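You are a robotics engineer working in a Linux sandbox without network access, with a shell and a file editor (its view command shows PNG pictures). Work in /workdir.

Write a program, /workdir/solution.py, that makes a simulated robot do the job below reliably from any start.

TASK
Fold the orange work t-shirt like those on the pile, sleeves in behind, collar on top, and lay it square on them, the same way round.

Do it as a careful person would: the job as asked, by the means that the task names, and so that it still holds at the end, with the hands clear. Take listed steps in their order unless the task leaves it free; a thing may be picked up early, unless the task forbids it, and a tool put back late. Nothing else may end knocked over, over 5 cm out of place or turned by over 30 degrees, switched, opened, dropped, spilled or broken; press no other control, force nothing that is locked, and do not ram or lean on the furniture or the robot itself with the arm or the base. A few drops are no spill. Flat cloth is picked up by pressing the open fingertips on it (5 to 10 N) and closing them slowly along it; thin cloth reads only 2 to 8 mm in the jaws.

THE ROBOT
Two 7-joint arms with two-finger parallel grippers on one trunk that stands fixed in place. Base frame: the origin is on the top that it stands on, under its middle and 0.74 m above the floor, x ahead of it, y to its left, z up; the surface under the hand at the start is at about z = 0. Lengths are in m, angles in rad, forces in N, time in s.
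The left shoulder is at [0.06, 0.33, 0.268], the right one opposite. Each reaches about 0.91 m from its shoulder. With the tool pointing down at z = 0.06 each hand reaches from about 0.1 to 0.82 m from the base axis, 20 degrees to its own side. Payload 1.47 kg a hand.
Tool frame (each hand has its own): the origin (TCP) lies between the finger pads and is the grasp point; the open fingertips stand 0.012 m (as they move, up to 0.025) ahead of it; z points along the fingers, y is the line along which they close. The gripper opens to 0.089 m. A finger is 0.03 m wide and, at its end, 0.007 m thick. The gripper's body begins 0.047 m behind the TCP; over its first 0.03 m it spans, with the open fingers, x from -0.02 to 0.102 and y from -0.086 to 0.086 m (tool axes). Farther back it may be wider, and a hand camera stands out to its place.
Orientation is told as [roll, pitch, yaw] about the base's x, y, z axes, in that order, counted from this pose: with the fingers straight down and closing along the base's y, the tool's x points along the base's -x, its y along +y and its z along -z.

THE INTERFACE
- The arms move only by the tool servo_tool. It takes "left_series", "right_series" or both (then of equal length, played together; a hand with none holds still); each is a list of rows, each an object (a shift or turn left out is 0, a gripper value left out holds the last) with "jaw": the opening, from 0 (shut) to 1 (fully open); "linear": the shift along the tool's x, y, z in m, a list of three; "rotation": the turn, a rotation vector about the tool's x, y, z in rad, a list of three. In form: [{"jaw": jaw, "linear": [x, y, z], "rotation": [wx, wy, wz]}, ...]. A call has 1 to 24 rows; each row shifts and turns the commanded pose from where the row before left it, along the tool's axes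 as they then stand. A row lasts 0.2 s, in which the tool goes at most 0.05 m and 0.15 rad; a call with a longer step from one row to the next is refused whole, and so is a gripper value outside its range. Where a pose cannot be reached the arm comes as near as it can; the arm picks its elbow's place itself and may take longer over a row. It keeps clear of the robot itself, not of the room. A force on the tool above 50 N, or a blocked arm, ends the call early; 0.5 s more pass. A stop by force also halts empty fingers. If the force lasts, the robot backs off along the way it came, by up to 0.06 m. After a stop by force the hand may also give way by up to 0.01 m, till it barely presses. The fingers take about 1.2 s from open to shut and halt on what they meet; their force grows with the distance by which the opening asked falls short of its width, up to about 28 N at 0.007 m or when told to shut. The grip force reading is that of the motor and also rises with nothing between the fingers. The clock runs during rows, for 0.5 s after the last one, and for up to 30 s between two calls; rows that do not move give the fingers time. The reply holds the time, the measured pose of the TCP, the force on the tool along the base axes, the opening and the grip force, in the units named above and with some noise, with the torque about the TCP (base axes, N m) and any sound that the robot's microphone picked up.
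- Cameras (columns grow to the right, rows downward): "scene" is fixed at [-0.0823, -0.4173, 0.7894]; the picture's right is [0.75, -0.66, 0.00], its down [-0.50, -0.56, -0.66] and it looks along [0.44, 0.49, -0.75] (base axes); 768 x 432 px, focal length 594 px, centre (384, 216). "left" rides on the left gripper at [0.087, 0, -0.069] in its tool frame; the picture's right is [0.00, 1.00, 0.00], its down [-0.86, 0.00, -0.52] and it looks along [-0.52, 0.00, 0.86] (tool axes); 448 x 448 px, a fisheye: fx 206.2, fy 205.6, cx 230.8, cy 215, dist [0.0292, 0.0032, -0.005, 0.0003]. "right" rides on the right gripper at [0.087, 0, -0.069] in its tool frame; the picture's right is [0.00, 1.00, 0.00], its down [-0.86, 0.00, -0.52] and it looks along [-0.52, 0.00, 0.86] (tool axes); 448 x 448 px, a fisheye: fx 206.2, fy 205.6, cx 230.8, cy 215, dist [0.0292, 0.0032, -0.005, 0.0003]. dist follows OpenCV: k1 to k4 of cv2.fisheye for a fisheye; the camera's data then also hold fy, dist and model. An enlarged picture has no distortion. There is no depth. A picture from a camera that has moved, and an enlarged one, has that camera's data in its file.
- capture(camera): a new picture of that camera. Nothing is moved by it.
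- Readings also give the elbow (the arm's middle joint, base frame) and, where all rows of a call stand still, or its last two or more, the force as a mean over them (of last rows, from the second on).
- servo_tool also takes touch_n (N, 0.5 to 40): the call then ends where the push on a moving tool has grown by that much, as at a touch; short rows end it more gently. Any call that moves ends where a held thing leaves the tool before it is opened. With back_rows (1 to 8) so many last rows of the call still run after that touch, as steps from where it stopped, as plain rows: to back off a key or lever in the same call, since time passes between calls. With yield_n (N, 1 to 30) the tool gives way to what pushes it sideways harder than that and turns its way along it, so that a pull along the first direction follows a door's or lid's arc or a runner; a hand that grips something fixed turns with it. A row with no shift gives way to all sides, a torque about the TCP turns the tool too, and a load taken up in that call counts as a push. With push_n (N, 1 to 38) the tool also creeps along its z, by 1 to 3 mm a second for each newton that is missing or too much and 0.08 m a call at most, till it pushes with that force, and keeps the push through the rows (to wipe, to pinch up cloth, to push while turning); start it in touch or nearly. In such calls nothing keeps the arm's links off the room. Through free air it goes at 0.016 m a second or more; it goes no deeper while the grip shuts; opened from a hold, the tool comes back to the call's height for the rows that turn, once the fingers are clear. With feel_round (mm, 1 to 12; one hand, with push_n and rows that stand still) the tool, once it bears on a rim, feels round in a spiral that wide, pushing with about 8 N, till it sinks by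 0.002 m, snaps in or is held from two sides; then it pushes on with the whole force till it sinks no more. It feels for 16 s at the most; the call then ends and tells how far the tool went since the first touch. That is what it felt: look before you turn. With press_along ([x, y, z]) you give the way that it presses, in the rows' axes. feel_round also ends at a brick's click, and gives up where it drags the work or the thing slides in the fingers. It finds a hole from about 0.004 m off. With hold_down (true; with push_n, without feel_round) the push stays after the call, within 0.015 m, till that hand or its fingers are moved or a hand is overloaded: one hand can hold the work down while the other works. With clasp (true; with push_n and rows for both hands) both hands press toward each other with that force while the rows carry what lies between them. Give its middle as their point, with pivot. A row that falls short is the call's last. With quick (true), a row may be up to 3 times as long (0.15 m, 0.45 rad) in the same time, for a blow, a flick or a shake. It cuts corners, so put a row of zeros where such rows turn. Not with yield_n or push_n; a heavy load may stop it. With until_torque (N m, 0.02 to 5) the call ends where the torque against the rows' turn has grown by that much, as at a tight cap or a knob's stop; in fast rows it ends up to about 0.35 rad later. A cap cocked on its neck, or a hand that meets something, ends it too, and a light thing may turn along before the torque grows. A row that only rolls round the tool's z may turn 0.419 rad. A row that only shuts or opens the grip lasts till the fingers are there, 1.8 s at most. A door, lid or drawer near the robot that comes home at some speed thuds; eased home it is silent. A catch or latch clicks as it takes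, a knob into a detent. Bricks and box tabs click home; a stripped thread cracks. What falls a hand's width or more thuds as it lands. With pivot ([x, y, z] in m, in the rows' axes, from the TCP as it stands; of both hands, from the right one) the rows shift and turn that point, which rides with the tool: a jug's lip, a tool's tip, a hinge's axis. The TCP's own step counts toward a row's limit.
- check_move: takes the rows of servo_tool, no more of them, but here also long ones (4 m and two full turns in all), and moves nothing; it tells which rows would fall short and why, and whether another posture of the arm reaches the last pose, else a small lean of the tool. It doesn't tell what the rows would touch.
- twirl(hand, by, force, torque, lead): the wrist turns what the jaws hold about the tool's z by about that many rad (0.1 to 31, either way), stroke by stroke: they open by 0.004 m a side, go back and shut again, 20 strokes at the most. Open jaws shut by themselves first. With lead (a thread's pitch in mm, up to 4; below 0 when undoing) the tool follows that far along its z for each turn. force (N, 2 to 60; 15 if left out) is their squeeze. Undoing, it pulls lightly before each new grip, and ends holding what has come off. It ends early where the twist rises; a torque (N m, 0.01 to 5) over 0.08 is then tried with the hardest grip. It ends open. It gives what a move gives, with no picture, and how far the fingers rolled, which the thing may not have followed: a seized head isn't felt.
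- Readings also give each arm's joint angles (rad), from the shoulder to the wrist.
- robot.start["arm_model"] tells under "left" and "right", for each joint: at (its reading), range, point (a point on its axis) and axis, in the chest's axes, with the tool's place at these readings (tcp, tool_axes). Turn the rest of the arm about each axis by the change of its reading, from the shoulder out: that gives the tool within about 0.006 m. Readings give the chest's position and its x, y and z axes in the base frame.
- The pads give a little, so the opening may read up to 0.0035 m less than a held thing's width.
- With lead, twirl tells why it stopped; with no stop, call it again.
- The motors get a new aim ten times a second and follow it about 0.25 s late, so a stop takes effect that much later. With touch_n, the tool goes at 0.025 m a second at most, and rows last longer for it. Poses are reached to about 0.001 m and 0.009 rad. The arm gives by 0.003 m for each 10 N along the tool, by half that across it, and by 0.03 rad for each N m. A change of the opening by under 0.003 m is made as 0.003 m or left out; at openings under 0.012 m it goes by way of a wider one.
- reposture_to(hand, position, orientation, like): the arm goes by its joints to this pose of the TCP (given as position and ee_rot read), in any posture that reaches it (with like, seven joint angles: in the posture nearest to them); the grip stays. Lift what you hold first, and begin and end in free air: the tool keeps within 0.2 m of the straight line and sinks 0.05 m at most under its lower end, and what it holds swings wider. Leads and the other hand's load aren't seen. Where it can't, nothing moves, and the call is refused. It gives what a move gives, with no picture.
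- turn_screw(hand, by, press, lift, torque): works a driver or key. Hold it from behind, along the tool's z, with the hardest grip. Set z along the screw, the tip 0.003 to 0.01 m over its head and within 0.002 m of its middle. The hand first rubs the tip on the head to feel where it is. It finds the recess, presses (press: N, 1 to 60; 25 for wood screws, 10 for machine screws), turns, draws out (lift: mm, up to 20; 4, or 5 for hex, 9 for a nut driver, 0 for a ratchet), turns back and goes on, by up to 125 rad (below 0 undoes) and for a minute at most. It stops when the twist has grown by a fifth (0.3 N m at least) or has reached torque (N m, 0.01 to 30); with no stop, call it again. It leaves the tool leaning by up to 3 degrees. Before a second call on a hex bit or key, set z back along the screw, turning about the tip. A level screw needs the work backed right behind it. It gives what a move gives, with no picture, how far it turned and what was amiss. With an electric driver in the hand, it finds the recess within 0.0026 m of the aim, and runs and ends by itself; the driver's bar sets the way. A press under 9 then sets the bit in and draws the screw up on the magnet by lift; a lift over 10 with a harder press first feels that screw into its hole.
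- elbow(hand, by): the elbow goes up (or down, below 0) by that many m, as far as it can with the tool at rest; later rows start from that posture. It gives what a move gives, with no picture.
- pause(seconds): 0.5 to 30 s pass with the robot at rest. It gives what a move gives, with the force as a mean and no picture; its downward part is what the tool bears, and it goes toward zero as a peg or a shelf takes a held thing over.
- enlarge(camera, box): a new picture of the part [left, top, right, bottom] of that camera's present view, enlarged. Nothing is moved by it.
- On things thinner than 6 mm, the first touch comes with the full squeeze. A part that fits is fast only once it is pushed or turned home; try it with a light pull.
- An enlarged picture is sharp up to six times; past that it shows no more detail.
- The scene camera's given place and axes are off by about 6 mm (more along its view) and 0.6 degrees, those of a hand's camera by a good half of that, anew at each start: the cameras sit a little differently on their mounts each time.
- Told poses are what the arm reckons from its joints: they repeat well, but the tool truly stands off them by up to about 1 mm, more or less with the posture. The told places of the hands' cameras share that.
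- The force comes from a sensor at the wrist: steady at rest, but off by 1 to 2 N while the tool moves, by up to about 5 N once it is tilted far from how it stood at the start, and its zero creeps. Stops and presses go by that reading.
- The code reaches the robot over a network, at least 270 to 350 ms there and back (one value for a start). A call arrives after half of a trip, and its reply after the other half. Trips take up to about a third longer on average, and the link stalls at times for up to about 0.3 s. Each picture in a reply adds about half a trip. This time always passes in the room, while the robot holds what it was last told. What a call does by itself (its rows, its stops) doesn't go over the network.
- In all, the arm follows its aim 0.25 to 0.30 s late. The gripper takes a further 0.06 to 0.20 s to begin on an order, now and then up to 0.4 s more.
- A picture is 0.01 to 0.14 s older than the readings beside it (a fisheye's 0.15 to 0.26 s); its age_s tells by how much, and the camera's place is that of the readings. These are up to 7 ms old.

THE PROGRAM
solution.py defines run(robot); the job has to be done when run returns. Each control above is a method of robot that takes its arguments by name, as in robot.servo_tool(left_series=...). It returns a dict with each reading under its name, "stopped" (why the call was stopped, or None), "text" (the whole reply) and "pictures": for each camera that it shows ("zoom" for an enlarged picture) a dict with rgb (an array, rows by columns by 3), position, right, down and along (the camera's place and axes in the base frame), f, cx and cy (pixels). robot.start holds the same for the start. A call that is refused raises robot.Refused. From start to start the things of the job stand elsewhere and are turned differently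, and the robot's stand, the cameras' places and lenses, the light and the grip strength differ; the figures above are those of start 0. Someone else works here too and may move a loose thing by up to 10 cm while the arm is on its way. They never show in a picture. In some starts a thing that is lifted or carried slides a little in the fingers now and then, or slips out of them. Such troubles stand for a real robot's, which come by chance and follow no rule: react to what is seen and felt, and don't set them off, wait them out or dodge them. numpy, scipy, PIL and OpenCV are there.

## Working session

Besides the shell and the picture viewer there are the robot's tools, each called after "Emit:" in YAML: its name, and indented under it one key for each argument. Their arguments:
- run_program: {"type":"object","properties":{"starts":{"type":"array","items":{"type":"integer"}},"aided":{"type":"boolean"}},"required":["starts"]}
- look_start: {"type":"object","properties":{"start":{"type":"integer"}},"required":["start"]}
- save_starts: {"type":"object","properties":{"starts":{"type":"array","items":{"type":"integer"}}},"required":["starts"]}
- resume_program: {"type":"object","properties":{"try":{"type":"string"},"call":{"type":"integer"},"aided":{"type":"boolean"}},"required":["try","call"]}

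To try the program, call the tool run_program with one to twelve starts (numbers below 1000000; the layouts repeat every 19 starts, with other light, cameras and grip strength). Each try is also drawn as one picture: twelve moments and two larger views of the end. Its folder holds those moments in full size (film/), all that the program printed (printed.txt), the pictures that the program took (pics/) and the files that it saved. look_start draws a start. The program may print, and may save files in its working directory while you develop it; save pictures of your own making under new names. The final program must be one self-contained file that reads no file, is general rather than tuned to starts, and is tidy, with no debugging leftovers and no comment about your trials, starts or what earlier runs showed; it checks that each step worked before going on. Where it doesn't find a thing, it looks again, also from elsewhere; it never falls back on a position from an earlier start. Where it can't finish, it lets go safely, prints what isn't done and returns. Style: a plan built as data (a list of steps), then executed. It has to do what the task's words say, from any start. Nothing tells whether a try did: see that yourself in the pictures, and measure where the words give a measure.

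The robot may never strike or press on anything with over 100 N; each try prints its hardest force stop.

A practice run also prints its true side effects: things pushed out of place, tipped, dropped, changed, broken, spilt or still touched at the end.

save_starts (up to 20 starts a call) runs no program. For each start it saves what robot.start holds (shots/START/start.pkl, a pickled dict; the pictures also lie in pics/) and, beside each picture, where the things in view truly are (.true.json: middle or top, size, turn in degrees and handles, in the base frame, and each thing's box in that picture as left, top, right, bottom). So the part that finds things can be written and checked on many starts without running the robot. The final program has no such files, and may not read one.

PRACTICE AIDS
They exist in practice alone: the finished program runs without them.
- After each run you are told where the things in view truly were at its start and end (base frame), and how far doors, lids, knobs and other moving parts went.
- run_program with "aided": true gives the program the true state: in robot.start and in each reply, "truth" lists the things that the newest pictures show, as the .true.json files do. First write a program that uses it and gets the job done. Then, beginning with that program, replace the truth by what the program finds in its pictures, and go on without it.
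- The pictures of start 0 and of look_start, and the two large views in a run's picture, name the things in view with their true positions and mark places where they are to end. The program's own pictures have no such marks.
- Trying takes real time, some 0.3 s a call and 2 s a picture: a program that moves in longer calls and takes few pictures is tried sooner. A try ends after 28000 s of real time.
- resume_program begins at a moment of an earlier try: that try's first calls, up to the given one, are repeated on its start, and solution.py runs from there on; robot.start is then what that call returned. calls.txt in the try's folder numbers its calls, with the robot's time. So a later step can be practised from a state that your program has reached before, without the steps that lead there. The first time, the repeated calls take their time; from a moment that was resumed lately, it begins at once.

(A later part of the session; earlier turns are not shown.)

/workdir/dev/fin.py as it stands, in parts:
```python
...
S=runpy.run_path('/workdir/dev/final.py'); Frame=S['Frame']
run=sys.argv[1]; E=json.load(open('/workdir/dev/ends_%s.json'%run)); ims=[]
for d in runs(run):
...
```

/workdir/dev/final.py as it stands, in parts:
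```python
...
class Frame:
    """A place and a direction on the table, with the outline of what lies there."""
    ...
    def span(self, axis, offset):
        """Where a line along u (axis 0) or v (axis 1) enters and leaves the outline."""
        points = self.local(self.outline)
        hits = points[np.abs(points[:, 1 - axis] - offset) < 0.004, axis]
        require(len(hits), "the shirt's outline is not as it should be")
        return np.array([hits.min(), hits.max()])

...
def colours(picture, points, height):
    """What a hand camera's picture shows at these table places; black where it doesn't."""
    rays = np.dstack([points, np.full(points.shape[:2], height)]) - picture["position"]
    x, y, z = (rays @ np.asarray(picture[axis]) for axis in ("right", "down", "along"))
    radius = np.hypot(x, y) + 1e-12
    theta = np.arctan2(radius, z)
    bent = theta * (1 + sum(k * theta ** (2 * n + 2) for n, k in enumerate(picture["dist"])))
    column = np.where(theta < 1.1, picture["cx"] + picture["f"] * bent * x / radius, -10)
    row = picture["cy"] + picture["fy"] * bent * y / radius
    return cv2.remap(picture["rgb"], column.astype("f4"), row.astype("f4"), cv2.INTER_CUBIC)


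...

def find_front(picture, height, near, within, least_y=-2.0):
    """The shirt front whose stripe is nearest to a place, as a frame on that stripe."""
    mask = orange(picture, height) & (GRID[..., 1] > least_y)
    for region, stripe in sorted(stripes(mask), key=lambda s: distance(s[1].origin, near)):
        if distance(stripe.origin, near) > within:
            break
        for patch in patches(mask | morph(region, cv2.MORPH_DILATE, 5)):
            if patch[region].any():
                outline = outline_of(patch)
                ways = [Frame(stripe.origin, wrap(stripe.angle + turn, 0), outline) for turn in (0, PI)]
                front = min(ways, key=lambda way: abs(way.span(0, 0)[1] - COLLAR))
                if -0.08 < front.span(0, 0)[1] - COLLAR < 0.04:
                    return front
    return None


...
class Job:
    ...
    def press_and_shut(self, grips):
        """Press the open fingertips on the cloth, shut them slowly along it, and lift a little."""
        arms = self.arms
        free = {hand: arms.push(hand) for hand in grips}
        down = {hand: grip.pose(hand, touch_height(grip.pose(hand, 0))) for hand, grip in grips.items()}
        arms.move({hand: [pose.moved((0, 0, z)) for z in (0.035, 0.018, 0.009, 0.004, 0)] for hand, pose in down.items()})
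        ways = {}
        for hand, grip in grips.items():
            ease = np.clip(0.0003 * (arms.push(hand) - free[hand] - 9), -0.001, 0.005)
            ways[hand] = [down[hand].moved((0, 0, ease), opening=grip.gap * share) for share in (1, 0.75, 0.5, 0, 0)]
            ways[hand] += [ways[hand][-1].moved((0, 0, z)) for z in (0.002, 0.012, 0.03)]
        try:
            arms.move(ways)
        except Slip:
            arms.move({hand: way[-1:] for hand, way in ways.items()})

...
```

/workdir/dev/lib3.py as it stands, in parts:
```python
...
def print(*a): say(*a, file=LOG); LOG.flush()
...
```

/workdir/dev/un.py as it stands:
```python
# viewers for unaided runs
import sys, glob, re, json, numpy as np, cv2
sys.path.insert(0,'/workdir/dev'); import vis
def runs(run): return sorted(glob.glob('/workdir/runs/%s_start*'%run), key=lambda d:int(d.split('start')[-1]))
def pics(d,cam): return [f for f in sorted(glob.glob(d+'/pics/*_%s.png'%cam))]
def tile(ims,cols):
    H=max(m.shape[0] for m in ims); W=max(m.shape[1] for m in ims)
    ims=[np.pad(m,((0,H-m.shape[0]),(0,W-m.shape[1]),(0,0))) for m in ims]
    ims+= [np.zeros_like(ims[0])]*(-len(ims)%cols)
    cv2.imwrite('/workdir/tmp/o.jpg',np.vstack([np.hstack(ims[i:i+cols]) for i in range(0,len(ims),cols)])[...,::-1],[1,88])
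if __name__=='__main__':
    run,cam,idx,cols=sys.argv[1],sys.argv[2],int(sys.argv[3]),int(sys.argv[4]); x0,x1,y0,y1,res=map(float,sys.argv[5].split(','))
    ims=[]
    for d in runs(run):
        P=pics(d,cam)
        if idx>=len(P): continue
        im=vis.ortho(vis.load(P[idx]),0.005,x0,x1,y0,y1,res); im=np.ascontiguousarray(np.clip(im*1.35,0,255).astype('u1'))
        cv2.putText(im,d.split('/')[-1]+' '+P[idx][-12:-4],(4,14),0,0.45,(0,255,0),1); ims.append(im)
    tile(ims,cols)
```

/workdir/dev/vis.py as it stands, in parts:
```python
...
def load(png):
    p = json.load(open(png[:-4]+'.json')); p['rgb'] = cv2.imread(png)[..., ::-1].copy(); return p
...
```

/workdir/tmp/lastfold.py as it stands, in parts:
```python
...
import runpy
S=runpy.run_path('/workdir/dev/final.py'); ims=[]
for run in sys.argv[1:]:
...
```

View /workdir/tmp/o.jpg

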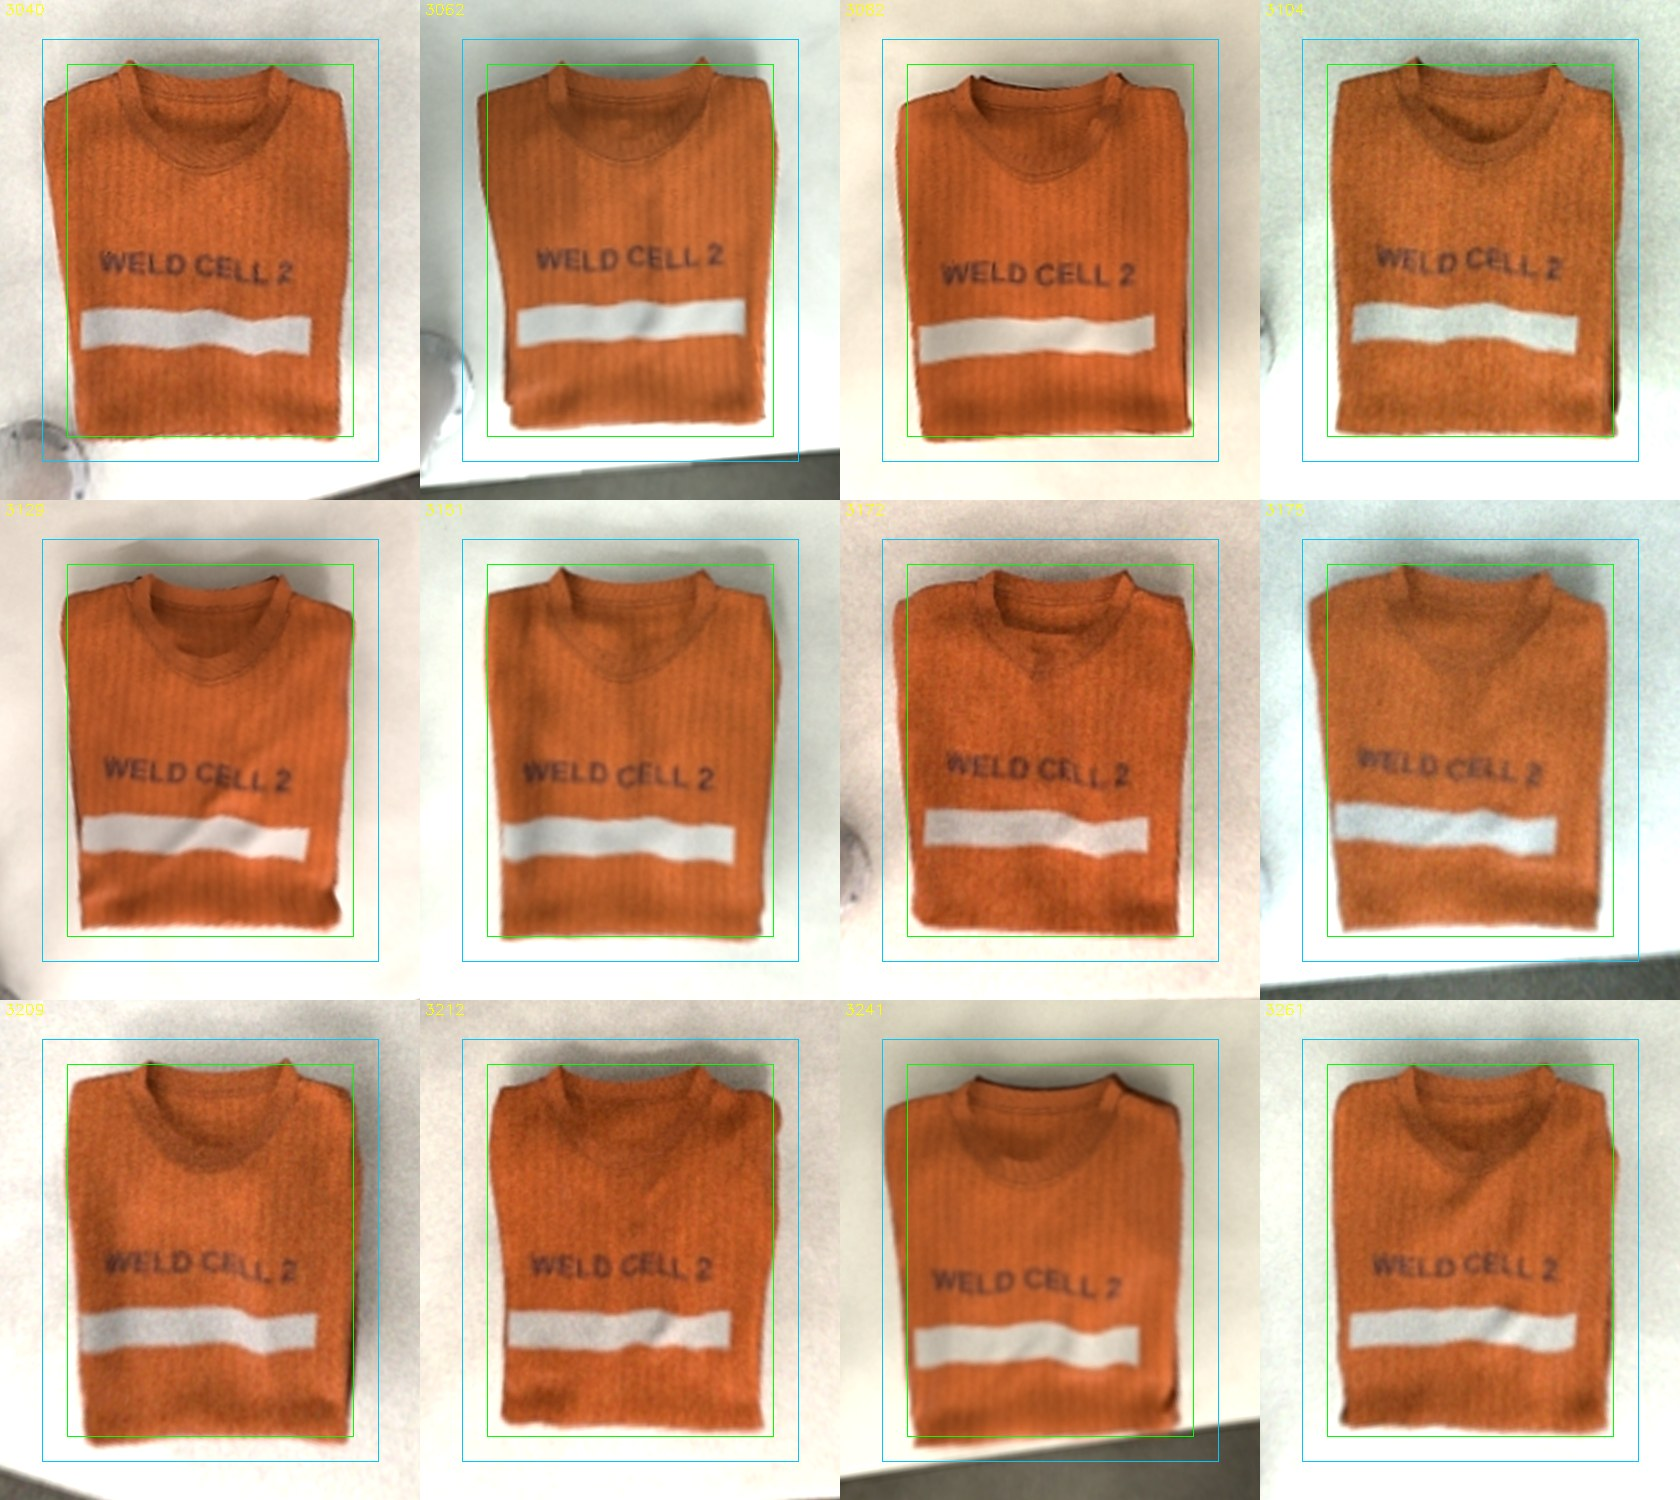

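View /workdir/runs/047_start3241/film.png

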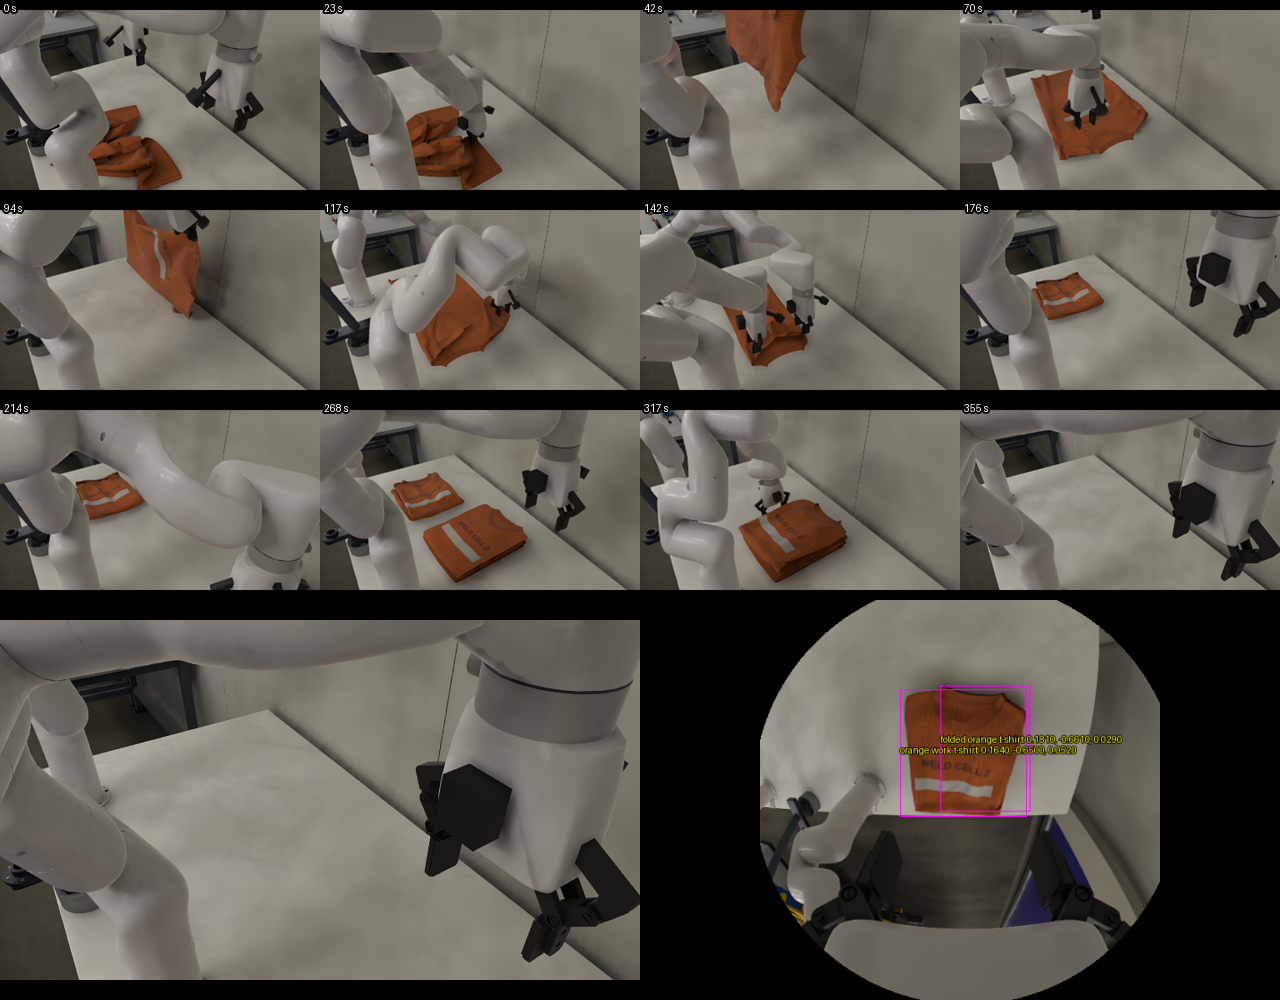

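```bash
cd /workdir; ls runs/*/log.txt | awk -F/ '{print substr($2,1,3)}' | uniq -c | tail -8; ls runs/047_start3241/pics | grep png | tr '\n' ' '; for f in runs/03[2-9]*/log.txt runs/04*/log.txt; do echo $f; grep -A2 "press_and_shut" $f | tail -7 | grep "^    [lr]" | cut -c1-110; done 2>/dev/null | head -120
```

```text
      1 035
      1 036
      1 037
      1 038
      1 039
      1 041
      1 042
      1 043
000_left.png 000_right.png 000_scene.png 003_left.png 007_right.png 012_left.png 015_left.png 027_left.png 030_left.png 033_left.png 035_left.png 036_right.png 048_left.png 052_left.png 053_right.png 062_left.png 066_left.png 067_right.png 077_left.png 080_right.png 082_right.png 085_right.png 087_right.png 097_right.png 108_right.png 109_right.png 110_left.png 113_left.png 114_right.png 122_right.png 123_right.png 124_right.png 126_left.png 128_left.png 129_right.png 140_right.png 141_right.png 142_right.png 152_right.png 162_right.png 163_right.png runs/032_start1/log.txt
    l [0.257, 0.0576, 0.0281] F [-2.4, 8.0, 24.7] M [0.8, 0.14, 0.1] w 0.048 7.7 q [-0.7, -0.2, 1.73, 2.7, 0.4
    r [0.4397, 0.0508, 0.0304] F [-1.0, 2.4, 9.9] M [0.21, 0.09, 0.04] w 0.0436 2.0 q [0.61, 0.51, 0.19, 1.98,
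    l [0.2551, 0.0586, 0.0576] F [0.6, 0.4, -0.4] M [-0.06, 0.04, 0.03] w 0.0084 22.3 q [-0.25, -0.29, 1.27, 2
    r [0.4379, 0.0459, 0.053] F [0.4, 0.6, -0.3] M [-0.03, 0.1, -0.01] w 0.0088 21.5 q [0.6, 0.46, 0.19, 1.98,
runs/032_start10/log.txt
    l [0.2606, 0.0559, 0.0274] F [-0.4, 6.5, 18.2] M [0.55, -0.07, 0.06] w 0.0485 6.2 q [-0.7, -0.26, 1.74, 2.
    r [0.442, 0.0415, 0.0298] F [-2.2, 2.6, 9.5] M [0.3, -0.01, 0.05] w 0.0465 2.9 q [0.39, 0.53, 0.4, 1.99, -
    l [0.2579, 0.0565, 0.0557] F [0.2, 0.1, -0.2] M [-0.03, 0.0, -0.01] w 0.0083 21.0 q [-0.33, -0.31, 1.36, 2
    r [0.4415, 0.0369, 0.0531] F [-0.4, 0.5, -0.1] M [0.01, -0.03, -0.02] w 0.0073 26.5 q [0.37, 0.48, 0.42, 1
runs/032_start12/log.txt
    l [0.24, 0.0464, 0.0247] F [2.2, 2.9, 8.5] M [0.13, -0.02, -0.03] w 0.0472 4.3 q [-0.69, -0.16, 1.78, 2.72
    r [0.4223, 0.0421, 0.0289] F [-0.7, 1.8, 8.9] M [0.23, -0.03, 0.04] w 0.0464 2.9 q [0.4, 0.5, 0.41, 2.05, 
    l [0.2384, 0.0472, 0.0529] F [0.5, 0.3, -0.2] M [-0.01, 0.04, 0.0] w 0.0076 20.4 q [-0.19, -0.25, 1.28, 2.
    r [0.4206, 0.0383, 0.0526] F [-0.3, 0.0, -0.2] M [0.05, 0.0, 0.03] w 0.0072 19.1 q [0.38, 0.44, 0.43, 2.05
runs/032_start15/log.txt
    l [0.2064, -0.1637, 0.0267] F [0.0, 1.3, 4.8] M [0.01, 0.04, 0.01] w 0.0403 0.6 q [0.97, 0.48, 0.32, 2.06,
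    l [0.2069, -0.1625, 0.053] F [0.2, 0.2, -0.6] M [-0.01, -0.01, 0.02] w 0.0038 26.0 q [0.95, 0.42, 0.34, 2.
runs/032_start16/log.txt
    r [0.2169, -0.2072, 0.0535] F [-0.1, 0.1, -0.1] M [0.01, -0.07, 0.0] w 0.0024 27.8 q [0.41, -0.59, 0.29, 3
    r [0.2191, -0.2003, 0.0246] F [-2.7, 0.9, 9.3] M [0.01, -0.14, 0.05] w 0.0616 2.7 q [0.44, -0.4, 0.31, 3.1
    r [0.2174, -0.202, 0.0512] F [-0.1, 0.7, 0.2] M [-0.01, -0.12, 0.02] w 0.004 27.7 q [0.42, -0.57, 0.31, 3.
runs/032_start18/log.txt
    l [0.226, 0.0563, 0.0284] F [-2.5, 6.7, 20.4] M [0.64, -0.08, 0.09] w 0.0483 6.6 q [-0.08, -0.06, 1.14, 2.
    r [0.4263, 0.0458, 0.0303] F [-1.8, 0.7, 10.6] M [0.23, 0.0, 0.09] w 0.0467 2.8 q [0.39, 0.52, 0.42, 2.02,
    l [0.2254, 0.0569, 0.0568] F [0.6, 0.3, -0.1] M [-0.02, 0.0, 0.01] w 0.0076 19.0 q [0.05, -0.26, 1.05, 2.7
    r [0.425, 0.0426, 0.0538] F [-0.6, 0.4, -0.1] M [-0.04, -0.02, 0.04] w 0.008 19.2 q [0.37, 0.46, 0.44, 2.0
runs/032_start2/log.txt
    l [0.2537, 0.049, 0.026] F [-0.1, 4.5, 11.5] M [0.27, -0.07, 0.01] w 0.046 4.2 q [-0.67, -0.35, 1.76, 2.67
    r [0.4378, 0.0453, 0.029] F [-1.4, 2.3, 9.1] M [0.2, 0.06, 0.03] w 0.046 2.6 q [0.39, 0.53, 0.4, 1.99, -0.
    l [0.2527, 0.048, 0.0536] F [0.2, 0.4, 0.0] M [-0.01, -0.03, 0.0] w 0.0082 19.3 q [-0.4, -0.37, 1.47, 2.67
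    r [0.4365, 0.0405, 0.0531] F [-0.5, 0.8, -0.5] M [-0.06, -0.03, -0.01] w 0.0074 23.7 q [0.38, 0.48, 0.42, 
runs/032_start3/log.txt
    l [0.2482, 0.0519, 0.029] F [-5.6, 6.0, 27.6] M [0.97, 0.05, 0.16] w 0.048 7.1 q [-0.64, -0.21, 1.71, 2.7,
    r [0.4308, 0.0511, 0.0297] F [-0.7, 2.1, 9.4] M [0.24, 0.03, 0.03] w 0.0465 2.5 q [0.41, 0.53, 0.4, 2.0, -
    l [0.2475, 0.0535, 0.0581] F [0.2, 0.3, 0.1] M [-0.01, -0.06, 0.0] w 0.0081 20.3 q [-0.22, -0.3, 1.28, 2.7
    r [0.4304, 0.0465, 0.0546] F [-0.5, 0.8, -0.1] M [-0.05, 0.0, 0.0] w 0.0081 22.8 q [0.39, 0.47, 0.42, 2.0,
runs/032_start4/log.txt
    l [0.2448, 0.0479, 0.0289] F [-3.6, 7.1, 26.4] M [0.91, 0.02, 0.12] w 0.048 7.4 q [-0.37, 0.09, 1.33, 2.7,
    r [0.4272, 0.0368, 0.03] F [-1.7, 0.2, 10.2] M [0.16, 0.02, 0.06] w 0.0461 2.8 q [0.4, 0.5, 0.4, 2.05, -0.
    l [0.2434, 0.0503, 0.058] F [1.1, 0.0, -0.4] M [0.03, 0.08, 0.0] w 0.008 21.9 q [-0.19, -0.27, 1.25, 2.71,
    r [0.4256, 0.0331, 0.0531] F [-0.8, 0.2, 0.2] M [0.01, -0.04, 0.01] w 0.0071 23.9 q [0.38, 0.44, 0.41, 2.0
runs/032_start6/log.txt
    l [0.249, 0.0518, 0.0286] F [-5.5, 7.4, 27.0] M [0.84, 0.14, 0.14] w 0.0475 7.6 q [-0.67, -0.19, 1.73, 2.7
    r [0.4325, 0.0422, 0.0299] F [-2.0, 2.3, 9.3] M [0.2, 0.03, 0.03] w 0.0464 2.5 q [0.39, 0.52, 0.4, 2.02, -
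    l [0.2475, 0.0534, 0.0584] F [0.5, 0.4, -0.1] M [-0.07, 0.01, 0.01] w 0.0079 27.1 q [-0.19, -0.27, 1.24, 2
    r [0.4318, 0.038, 0.0534] F [-0.3, 0.8, 0.2] M [-0.05, 0.0, -0.01] w 0.0086 25.5 q [0.38, 0.46, 0.42, 2.02
runs/032_start7/log.txt
    l [0.238, 0.0458, 0.0252] F [1.7, 4.2, 10.1] M [0.25, -0.03, -0.02] w 0.048 4.3 q [-0.65, -0.2, 1.75, 2.71
    r [0.422, 0.0407, 0.0302] F [-1.1, 0.9, 10.5] M [0.13, 0.01, 0.07] w 0.0464 3.4 q [0.4, 0.49, 0.41, 2.05, 
    l [0.2362, 0.0463, 0.0532] F [0.9, 0.4, -0.2] M [-0.01, 0.0, 0.0] w 0.0068 22.1 q [-0.22, -0.28, 1.31, 2.7
    r [0.4206, 0.038, 0.0533] F [-0.5, 0.3, 0.2] M [-0.01, 0.01, 0.03] w 0.0076 25.9 q [0.39, 0.44, 0.43, 2.05
runs/032_start9/log.txt
    l [0.2423, 0.048, 0.0254] F [2.2, 4.4, 10.1] M [0.21, -0.03, -0.01] w 0.0477 4.0 q [-0.62, -0.29, 1.73, 2.
    r [0.4249, 0.0422, 0.0288] F [-1.4, 2.4, 9.1] M [0.27, 0.04, 0.03] w 0.0468 2.8 q [0.6, 0.47, 0.2, 2.05, -
    l [0.2404, 0.0486, 0.0532] F [0.8, 0.6, -0.5] M [-0.04, 0.06, 0.0] w 0.0081 21.1 q [-0.29, -0.34, 1.38, 2.
    r [0.4232, 0.0376, 0.0531] F [-0.3, 0.6, -0.2] M [-0.04, -0.01, -0.01] w 0.0081 20.4 q [0.59, 0.42, 0.21, 
runs/033_start385/log.txt
    l [0.2474, 0.0461, 0.0255] F [1.5, 4.8, 11.5] M [0.26, -0.08, 0.0] w 0.0476 5.4 q [-0.75, -0.18, 1.82, 2.7
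    r [0.43, 0.0394, 0.0289] F [-0.8, 1.4, 7.7] M [0.23, 0.0, 0.05] w 0.0456 1.8 q [0.4, 0.51, 0.4, 2.04, -0.3
    l [0.2452, 0.0469, 0.0539] F [-0.1, -0.1, -0.2] M [0.01, -0.02, -0.01] w 0.0064 21.5 q [-0.23, -0.23, 1.29
    r [0.4284, 0.0353, 0.0527] F [0.0, 0.3, 0.4] M [0.0, 0.04, 0.05] w 0.0076 26.1 q [0.38, 0.45, 0.42, 2.04, 
runs/033_start410/log.txt
    l [0.2397, 0.0531, 0.0278] F [-1.3, 6.4, 17.9] M [0.57, -0.06, 0.04] w 0.0473 6.5 q [-0.53, -0.39, 1.67, 2
    r [0.422, 0.0411, 0.0298] F [-0.4, 2.4, 9.2] M [0.21, -0.02, 0.05] w 0.0447 2.2 q [0.4, 0.49, 0.4, 2.06, -
    l [0.2376, 0.0524, 0.0562] F [0.3, 0.0, -0.8] M [0.04, -0.01, 0.02] w 0.0076 27.2 q [-0.29, -0.44, 1.4, 2.
    r [0.4197, 0.0358, 0.0531] F [0.0, 0.5, -0.5] M [0.0, 0.04, 0.04] w 0.008 26.9 q [0.38, 0.44, 0.42, 2.06, 
runs/033_start431/log.txt
    l [0.2418, 0.0503, 0.0258] F [1.0, 4.3, 9.7] M [0.24, -0.06, 0.0] w 0.0481 4.2 q [-0.6, -0.26, 1.71, 2.71,
    r [0.4234, 0.0403, 0.029] F [-0.2, 1.8, 8.8] M [0.21, 0.03, 0.01] w 0.0462 2.4 q [0.4, 0.5, 0.4, 2.05, -0.
    l [0.2402, 0.0507, 0.0536] F [0.5, 0.2, -0.3] M [-0.02, 0.03, 0.0] w 0.0078 14.2 q [-0.27, -0.33, 1.36, 2.
    r [0.4223, 0.0369, 0.0534] F [0.2, 0.6, 0.0] M [-0.03, 0.07, 0.0] w 0.0081 15.8 q [0.39, 0.44, 0.42, 2.05,
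runs/033_start451/log.txt
    l [0.2478, 0.0538, 0.0276] F [-1.6, 8.7, 24.5] M [0.81, -0.1, 0.06] w 0.0497 8.2 q [-0.69, -0.13, 1.72, 2.
    r [0.4296, 0.0456, 0.0301] F [-2.2, -0.5, 9.6] M [0.24, 0.03, 0.05] w 0.0452 0.2 q [0.4, 0.52, 0.4, 2.02, 
    l [0.2452, 0.0552, 0.0577] F [0.3, 0.3, -0.6] M [0.01, -0.02, -0.02] w 0.0085 18.9 q [0.01, -0.2, 1.02, 2.
    r [0.4286, 0.0427, 0.0532] F [-0.3, 0.2, 0.0] M [0.03, -0.01, 0.02] w 0.0079 21.4 q [0.39, 0.46, 0.42, 2.0
runs/033_start473/log.txt
    l [0.2445, 0.0528, 0.0281] F [-4.2, 7.0, 23.2] M [0.76, -0.04, 0.13] w 0.0485 6.7 q [-0.59, -0.29, 1.69, 2
    r [0.4272, 0.0429, 0.0306] F [-1.7, 2.5, 9.9] M [0.26, 0.01, 0.05] w 0.0436 3.1 q [0.4, 0.51, 0.4, 2.03, -
    l [0.2433, 0.0535, 0.0571] F [0.3, -0.1, -0.1] M [0.02, -0.05, 0.0] w 0.0069 21.4 q [-0.26, -0.35, 1.34, 2
    r [0.4264, 0.0379, 0.0536] F [-0.6, 0.4, -0.4] M [-0.02, -0.02, 0.01] w 0.0083 26.3 q [0.39, 0.45, 0.41, 2
runs/033_start490/log.txt
    l [0.2512, 0.0501, 0.0275] F [-1.5, 8.2, 23.9] M [0.79, -0.09, 0.06] w 0.0484 7.8 q [-0.73, -0.19, 1.78, 2
    r [0.4337, 0.052, 0.0288] F [-1.4, 1.5, 8.6] M [0.26, 0.01, 0.04] w 0.0465 2.4 q [0.42, 0.54, 0.4, 1.98, -
    l [0.2489, 0.0509, 0.0569] F [0.2, 0.8, -0.6] M [-0.08, -0.02, 0.0] w 0.0081 17.3 q [-0.21, -0.24, 1.26, 2
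    r [0.4329, 0.0468, 0.0529] F [-0.4, 0.1, -0.5] M [0.0, -0.02, 0.0] w 0.0099 24.6 q [0.4, 0.48, 0.42, 1.99,
runs/033_start510/log.txt
    l [0.2362, 0.0513, 0.0268] F [1.4, 4.5, 12.5] M [0.25, -0.07, 0.01] w 0.0469 5.6 q [-0.53, -0.33, 1.67, 2.
    r [0.4202, 0.0414, 0.0287] F [-2.4, 1.8, 9.2] M [0.28, -0.09, 0.03] w 0.0459 2.5 q [0.4, 0.49, 0.4, 2.06, 
    l [0.2345, 0.051, 0.0543] F [0.4, 0.2, 0.4] M [-0.02, -0.02, 0.01] w 0.0083 23.9 q [-0.27, -0.39, 1.38, 2.
    r [0.4196, 0.0378, 0.054] F [-1.1, -0.1, -0.2] M [0.07, -0.04, 0.01] w 0.0073 24.4 q [0.39, 0.44, 0.43, 2.
runs/033_start513/log.txt
    l [0.2339, 0.0643, 0.0277] F [0.1, 5.5, 16.8] M [0.55, 0.12, 0.03] w 0.0484 6.1 q [-0.45, -0.45, 1.6, 2.73
    r [0.4174, 0.053, 0.0295] F [-0.6, 2.0, 9.5] M [0.25, 0.0, 0.04] w 0.0467 2.9 q [0.42, 0.51, 0.41, 2.03, -
    l [0.2325, 0.0644, 0.0553] F [1.3, -0.3, 0.0] M [0.06, 0.17, 0.0] w 0.0076 15.2 q [-0.25, -0.52, 1.37, 2.7
    r [0.4161, 0.049, 0.0537] F [0.5, 0.6, -0.3] M [-0.05, 0.12, 0.02] w 0.0088 22.4 q [0.41, 0.46, 0.43, 2.03
runs/033_start540/log.txt
    l [0.4345, -0.218, 0.0253] F [-1.0, 1.4, 6.0] M [0.2, 0.05, 0.03] w 0.057 1.8 q [0.65, 0.98, 0.49, 1.26, -
    r [0.2189, -0.2035, 0.0253] F [-1.3, 1.4, 8.1] M [0.22, -0.06, 0.05] w 0.0573 2.6 q [0.44, -0.4, 0.29, 3.1
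    l [0.4341, -0.2171, 0.0499] F [-0.6, 0.2, -0.5] M [-0.01, 0.01, -0.01] w 0.0067 11.3 q [0.63, 0.94, 0.53, 
    r [0.2174, -0.2055, 0.0519] F [0.8, 0.2, 0.0] M [0.05, -0.02, -0.01] w 0.0061 17.3 q [0.42, -0.57, 0.28, 3
runs/033_start557/log.txt
    l [0.2467, 0.0559, 0.0273] F [0.4, 6.5, 16.1] M [0.45, -0.07, 0.03] w 0.0483 6.4 q [-0.59, -0.25, 1.67, 2.
    r [0.43, 0.0415, 0.029] F [-1.7, 1.9, 8.8] M [0.17, -0.07, 0.05] w 0.0464 2.2 q [0.4, 0.51, 0.4, 2.03, -0.
    l [0.2454, 0.0561, 0.0554] F [0.7, 0.4, -0.3] M [0.0, 0.05, 0.02] w 0.0071 20.4 q [-0.26, -0.33, 1.32, 2.7
    r [0.4282, 0.0381, 0.0527] F [-0.5, 0.4, 0.1] M [-0.02, -0.04, 0.01] w 0.0067 20.7 q [0.38, 0.46, 0.42, 2.
runs/033_start579/log.txt
    l [0.2328, 0.0501, 0.0246] F [1.8, 3.2, 9.4] M [0.13, 0.03, 0.01] w 0.0468 4.6 q [-0.57, -0.16, 1.67, 2.74
    r [0.4173, 0.0459, 0.0298] F [0.1, 1.7, 9.6] M [0.29, -0.11, 0.02] w 0.046 2.5 q [0.41, 0.5, 0.41, 2.06, -
    l [0.2308, 0.0513, 0.0533] F [0.7, 0.3, -0.2] M [-0.06, 0.09, 0.02] w 0.0073 23.8 q [-0.14, -0.28, 1.24, 2
    r [0.4158, 0.0416, 0.0535] F [0.0, 0.6, 0.3] M [0.0, 0.05, 0.02] w 0.0073 23.3 q [0.39, 0.44, 0.44, 2.06, 
runs/033_start590/log.txt
    l [0.242, 0.058, 0.0293] F [-3.1, 5.6, 18.6] M [0.61, -0.02, 0.1] w 0.0477 5.4 q [0.15, -0.02, 0.84, 2.75,
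    r [0.4266, 0.0455, 0.0301] F [-0.7, 1.6, 9.1] M [0.21, -0.08, 0.01] w 0.0471 3.7 q [0.41, 0.51, 0.4, 2.03,
    l [0.2408, 0.0583, 0.056] F [0.4, 0.3, -0.2] M [-0.02, -0.01, 0.02] w 0.0057 17.3 q [0.22, -0.17, 0.81, 2.
    r [0.4253, 0.0408, 0.0529] F [-0.2, 0.2, -0.4] M [0.0, 0.01, 0.01] w 0.0069 20.2 q [0.37, 0.46, 0.44, 2.03
runs/034_start540/log.txt
runs/035_start540/log.txt
runs/036_start540/log.txt
```

```bash
cd /workdir; cat > dev/reg.py <<'E'
import sys; sys.path.insert(0,'/workdir/dev')
from un import *
import runpy,pickle
S=runpy.run_path('/workdir/dev/final.py'); Frame=S['Frame']
def line(fr,axis,offs,end):
    pts=np.array([(o,fr.span(axis,o)[end]) for o in offs]); k,b=np.polyfit(pts[:,0],pts[:,1],1); return k,b
rows=[]
for run in ('040','044','047'):
  E=json.load(open('/workdir/dev/ends_%s.json'%run))
  for d in runs(run):
    s=d.split('start')[-1]
    if s not in E or s=='1142': continue
    F=[p for p in map(vis.load,pics(d,'left')) if p['position'][2]>0.45 and abs(p['position'][1]-0.17)<0.01]
    fr=S['find_front'](F[-1],0.018,(0.36,0.11),0.16,0.0) or S['find_front'](F[0],0.018,(0.36,0.11),0.16)
    lo,hi=fr.span(1,fr.span(0,0)[0]+0.04); mid=(lo+hi)/2
    kc=(fr.span(0,mid+0.092)[0]-fr.span(0,mid-0.092)[0])/0.184
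    kr,br=line(fr,1,np.linspace(-0.07,0.15,12),0); kl,bl=line(fr,1,np.linspace(-0.07,0.15,12),1)
    sh=fr.span(1,0.19).mean()
    P=[vis.load(f) for f in pics(d,'right')]
    k=next(i for i in range(len(P)-1) if P[i]['position'][2]>0.45 and P[i+1]['position'][2]>0.45 and np.dot(P[i]['right'],P[i+1]['right'])<-0.9)
    near=np.array(E[s][:2]); a,b=[S['find_front'](P[i],0.036,near,0.26) for i in (k,k+1)]
    err=(a.origin-b.origin)/2
    p=dict(P[-1]); p['position']=np.array(p['position'])-np.r_[err,0]
    pile=Frame(near,np.radians(E[s][2]+90))
    f=S['find_front'](p,0.055,near,0.26); st=Frame(pile.origin,pile.angle,f.outline)
    rows.append(dict(run=run,s=s,stripe=np.degrees(fr.angle),crease=-np.degrees(kc),side=np.degrees(kr+kl)/2,mid=mid*1e3,sh=(sh-mid)*1e3,neck=(S['neck_of'](fr)-mid)*1e3,
       top=st.span(1,0.12).mean()*1e3,topw=np.ptp(st.span(1,0.12))*1e3,bot=st.span(1,-0.15).mean()*1e3,turn=np.degrees(S['wrap'](f.angle-pile.angle,0)),fneck=S['neck_of'](st)*1e3))
pickle.dump(rows,open('/workdir/tmp/reg.pkl','wb'))
for r in rows: print(r['run'],r['s'],' '.join('%s %.1f'%(k,v) for k,v in r.items() if k not in('run','s')))
K=[k for k in rows[0] if k not in('run','s')]; A=np.array([[r[k] for k in K] for r in rows])
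print(K); print(A.mean(0).round(1)); print(A.std(0).round(1)); print(np.corrcoef(A.T).round(2))
E
python3 dev/reg.py
```

```text
040 1143 stripe 84.7 crease -1.0 side 1.4 mid -7.8 sh -8.7 neck -9.4 top -3.3 topw 296.6 bot -7.3 turn -1.0 fneck -5.6
040 1144 stripe 84.1 crease 1.4 side 2.5 mid -20.7 sh 8.9 neck 30.9 top -0.6 topw 289.1 bot -0.3 turn -0.1 fneck -3.0
040 1147 stripe 83.2 crease 4.1 side 6.0 mid -21.3 sh 14.6 neck 26.2 top 7.4 topw 290.0 bot 1.7 turn -1.6 fneck 5.5
040 1150 stripe 77.1 crease 4.8 side 7.5 mid -24.6 sh 26.0 neck 31.5 top -7.2 topw 281.1 bot 0.8 turn -7.1 fneck -6.7
040 1152 stripe 81.4 crease 2.6 side 2.6 mid -15.8 sh 5.6 neck -1.7 top -12.3 topw 286.5 bot -11.4 turn -6.8 fneck 2.1
040 1158 stripe 82.3 crease 2.9 side 4.1 mid -16.1 sh 7.6 neck 13.7 top -3.1 topw 278.5 bot -7.6 turn -2.1 fneck -13.0
040 1167 stripe 81.1 crease 3.3 side 4.0 mid -13.0 sh 9.2 neck 5.2 top -10.6 topw 284.0 bot -3.1 turn -7.1 fneck 0.8
040 1175 stripe 78.1 crease 7.0 side 8.1 mid -31.2 sh 20.0 neck 26.1 top 6.8 topw 285.8 bot -7.2 turn -1.3 fneck 4.7
040 1178 stripe 81.1 crease 2.4 side 6.0 mid -19.0 sh 2.2 neck -16.2 top -5.6 topw 292.3 bot -1.0 turn -4.2 fneck -6.8
040 1183 stripe 84.3 crease 1.4 side 3.4 mid -15.6 sh 7.5 neck -3.2 top -13.9 topw 308.1 bot -5.6 turn -3.9 fneck -25.2
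040 1191 stripe 84.9 crease 0.8 side 1.1 mid -9.9 sh 1.2 neck 16.3 top -5.8 topw 303.8 bot 2.4 turn -5.3 fneck -27.0
044 2091 stripe 81.2 crease 3.3 side 6.1 mid -21.6 sh 9.2 neck 31.1 top -12.3 topw 301.1 bot -2.3 turn -3.5 fneck -19.4
044 2096 stripe 79.3 crease 4.6 side 5.1 mid -16.9 sh 20.2 neck 19.9 top -3.3 topw 296.1 bot 0.8 turn -4.9 fneck -20.2
044 2099 stripe 83.2 crease 2.4 side 3.2 mid -11.9 sh 6.1 neck 2.6 top -4.5 topw 299.9 bot -2.6 turn -1.2 fneck -6.4
044 2101 stripe 83.2 crease 1.6 side 2.2 mid -17.3 sh 8.5 neck -3.8 top 3.9 topw 306.3 bot -3.3 turn -0.4 fneck 4.4
044 2104 stripe 83.7 crease -0.2 side 2.0 mid -4.6 sh -1.2 neck -7.8 top -8.3 topw 296.0 bot -1.9 turn -1.7 fneck -10.2
044 2105 stripe 80.1 crease 2.6 side 3.5 mid -13.7 sh 10.7 neck 4.1 top 2.8 topw 278.8 bot -6.6 turn 1.6 fneck -1.6
044 2107 stripe 90.9 crease -4.6 side -1.4 mid -9.6 sh -9.5 neck 23.1 top -11.9 topw 291.8 bot 0.2 turn -0.5 fneck -8.2
044 2111 stripe 87.5 crease -2.5 side 5.1 mid -23.2 sh 17.1 neck 9.9 top 9.5 topw 283.7 bot 4.2 turn -2.2 fneck 3.4
044 2121 stripe 84.2 crease 0.0 side 2.7 mid -12.0 sh 6.1 neck 9.7 top -2.6 topw 282.5 bot -2.5 turn -1.3 fneck 1.6
044 2136 stripe 83.4 crease 2.8 side 1.3 mid -13.0 sh 7.8 neck 0.1 top 1.8 topw 278.7 bot 0.4 turn -4.6 fneck -10.1
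044 2138 stripe 85.6 crease 0.5 side 1.7 mid -17.3 sh 7.9 neck 6.6 top -3.2 topw 306.8 bot 4.9 turn -0.7 fneck -2.7
044 2152 stripe 81.8 crease 4.2 side 5.2 mid -16.3 sh 8.1 neck 6.9 top 0.0 topw 290.0 bot -2.1 turn -2.1 fneck -14.0
047 3040 stripe 81.0 crease 3.4 side 5.6 mid -22.8 sh 10.2 neck 14.6 top 15.9 topw 299.4 bot 2.9 turn -2.5 fneck 9.4
047 3062 stripe 84.3 crease 0.5 side 1.5 mid -1.0 sh -1.9 neck -10.1 top 3.5 topw 293.5 bot -3.9 turn 2.4 fneck -1.8
047 3082 stripe 84.0 crease 1.9 side 1.1 mid -11.4 sh -1.1 neck 4.8 top 8.2 topw 286.8 bot -3.1 turn 1.8 fneck 7.8
047 3104 stripe 82.5 crease 2.5 side 4.0 mid -26.0 sh 15.6 neck 2.7 top -6.6 topw 285.6 bot -8.7 turn -3.1 fneck -13.4
047 3129 stripe 79.3 crease 4.9 side 5.2 mid -25.7 sh 11.8 neck 24.8 top 3.2 topw 289.7 bot 1.7 turn -2.8 fneck -2.1
047 3151 stripe 82.6 crease 1.8 side 0.7 mid -13.0 sh -0.7 neck 1.1 top 0.3 topw 287.0 bot -2.6 turn -1.3 fneck -1.1
047 3172 stripe 78.7 crease 2.8 side 6.7 mid -17.0 sh 15.9 neck 7.8 top 9.4 topw 294.0 bot 4.7 turn -3.1 fneck -10.2
047 3175 stripe 81.5 crease 5.4 side 6.4 mid -22.7 sh 8.6 neck 13.4 top 12.5 topw 293.7 bot 1.8 turn -4.6 fneck -3.1
047 3209 stripe 80.3 crease 3.8 side 4.7 mid -13.8 sh 10.4 neck 3.8 top -1.9 topw 287.2 bot -6.1 turn -1.0 fneck -6.4
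047 3212 stripe 88.6 crease -2.3 side -4.0 mid -13.0 sh -7.4 neck -10.7 top -5.1 topw 285.9 bot -0.8 turn -0.1 fneck 1.2
047 3241 stripe 83.4 crease 6.6 side 5.9 mid -25.9 sh 14.8 neck 17.8 top 18.3 topw 292.3 bot 6.6 turn -0.3 fneck 4.8
047 3261 stripe 86.1 crease 0.3 side -1.3 mid -15.4 sh 3.7 neck -6.5 top -1.2 topw 273.8 bot -5.2 turn -1.1 fneck -8.1
['stripe', 'crease', 'side', 'mid', 'sh', 'neck', 'top', 'topw', 'bot', 'turn', 'fneck']
[ 82.8   2.2   3.4 -16.6   7.6   8.2  -0.6 290.8  -1.8  -2.2  -5.2]
[ 2.9  2.5  2.6  6.4  8.  12.9  7.9  8.4  4.2  2.3  8.8]
[[ 1.   -0.84 -0.77  0.44 -0.67 -0.29 -0.15  0.08  0.11  0.41  0.03]
 [-0.84  1.    0.76 -0.59  0.69  0.4   0.36 -0.06  0.02 -0.31  0.06]
 [-0.77  0.76  1.   -0.66  0.79  0.49  0.33  0.06  0.17 -0.37  0.02]
 [ 0.44 -0.59 -0.66  1.   -0.74 -0.57 -0.36  0.1  -0.22  0.27 -0.19]
 [-0.67  0.69  0.79 -0.74  1.    0.55  0.3  -0.14  0.21 -0.37  0.02]
 [-0.29  0.4   0.49 -0.57  0.55  1.    0.16 -0.02  0.36 -0.18 -0.02]
 [-0.15  0.36  0.33 -0.36  0.3   0.16  1.   -0.08  0.47  0.36  0.57]
 [ 0.08 -0.06  0.06  0.1  -0.14 -0.02 -0.08  1.    0.28 -0.01 -0.27]
 [ 0.11  0.02  0.17 -0.22  0.21  0.36  0.47  0.28  1.   -0.05  0.09]
 [ 0.41 -0.31 -0.37  0.27 -0.37 -0.18  0.36 -0.01 -0.05  1.    0.38]
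 [ 0.03  0.06  0.02 -0.19  0.02 -0.02  0.57 -0.27  0.09  0.38  1.  ]]
```

```bash
cd /workdir; python3 - <<'E'
import cv2,numpy as np,json
d='runs/047_start3241/pics/'
ims=[cv2.resize(cv2.imread(d+f+'.png'),None,fx=1.25,fy=1.25) for f in ('110_left','113_left','126_left','128_left')]
cv2.imwrite('tmp/o.jpg',np.vstack([np.hstack(ims[:2]),np.hstack(ims[2:])]),[1,88])
for f in ('113_left','114_right','128_left','129_right'):
    j=json.load(open(d+f+'.json')); print(f,j['position'],j['along'])
E
```

```text
113_left [0.3252, 0.0458, 0.161] [-0.5076, 0.0893, -0.8569]
114_right [0.5089, 0.0286, 0.1589] [-0.5088, 0.087, -0.8565]
128_left [0.3325, 0.0446, 0.1576] [-0.5084, 0.0546, -0.8594]
129_right [0.5183, 0.0432, 0.1573] [-0.5126, 0.0622, -0.8563]
```

View /workdir/tmp/o.jpg

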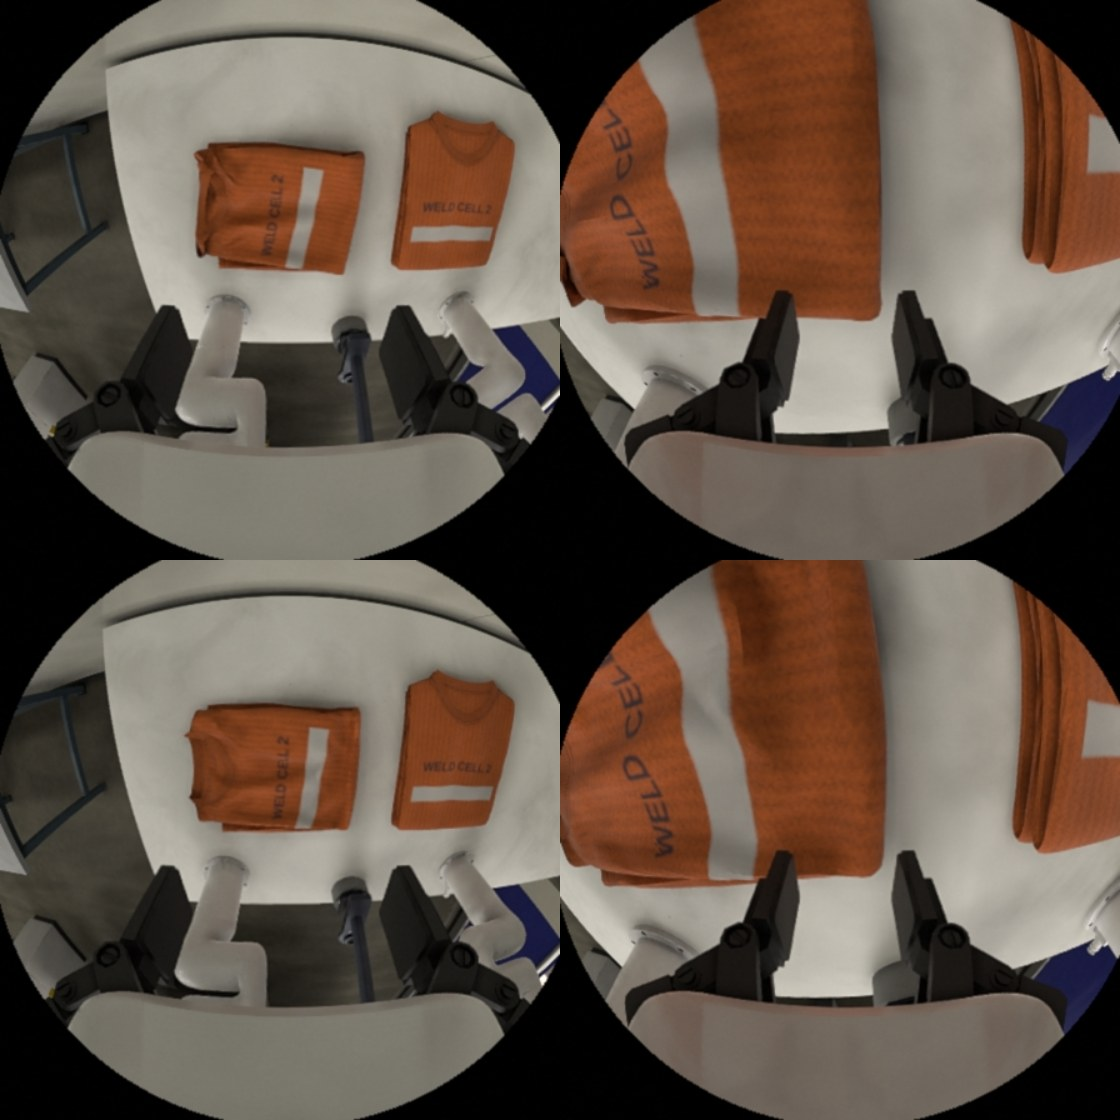

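```bash
cd /workdir; sed 's/free\[hand\] - 9), -0.001, 0.005)/free[hand] - 9), -0.001, 0.01)/; s/ease = np.clip(0.0003 \*/ease = np.clip(GIVE */' dev/final_045.py > dev/final_048.py; diff dev/final_045.py dev/final_048.py; cp dev/final_048.py dev/final.py; cp dev/final.py solution.py; python3 -c "import ast;ast.parse(open('solution.py').read()); print([s%19 for s in (4185,4205,4226,4246,4266,4289,4309,4316,4332,4358,4377)])"
```

```text
513c513
<             ease = np.clip(0.0003 * (arms.push(hand) - free[hand] - 9), -0.001, 0.005)
---
>             ease = np.clip(GIVE * (arms.push(hand) - free[hand] - 9), -0.001, 0.01)
[5, 6, 8, 9, 10, 14, 15, 3, 0, 7, 7]
```

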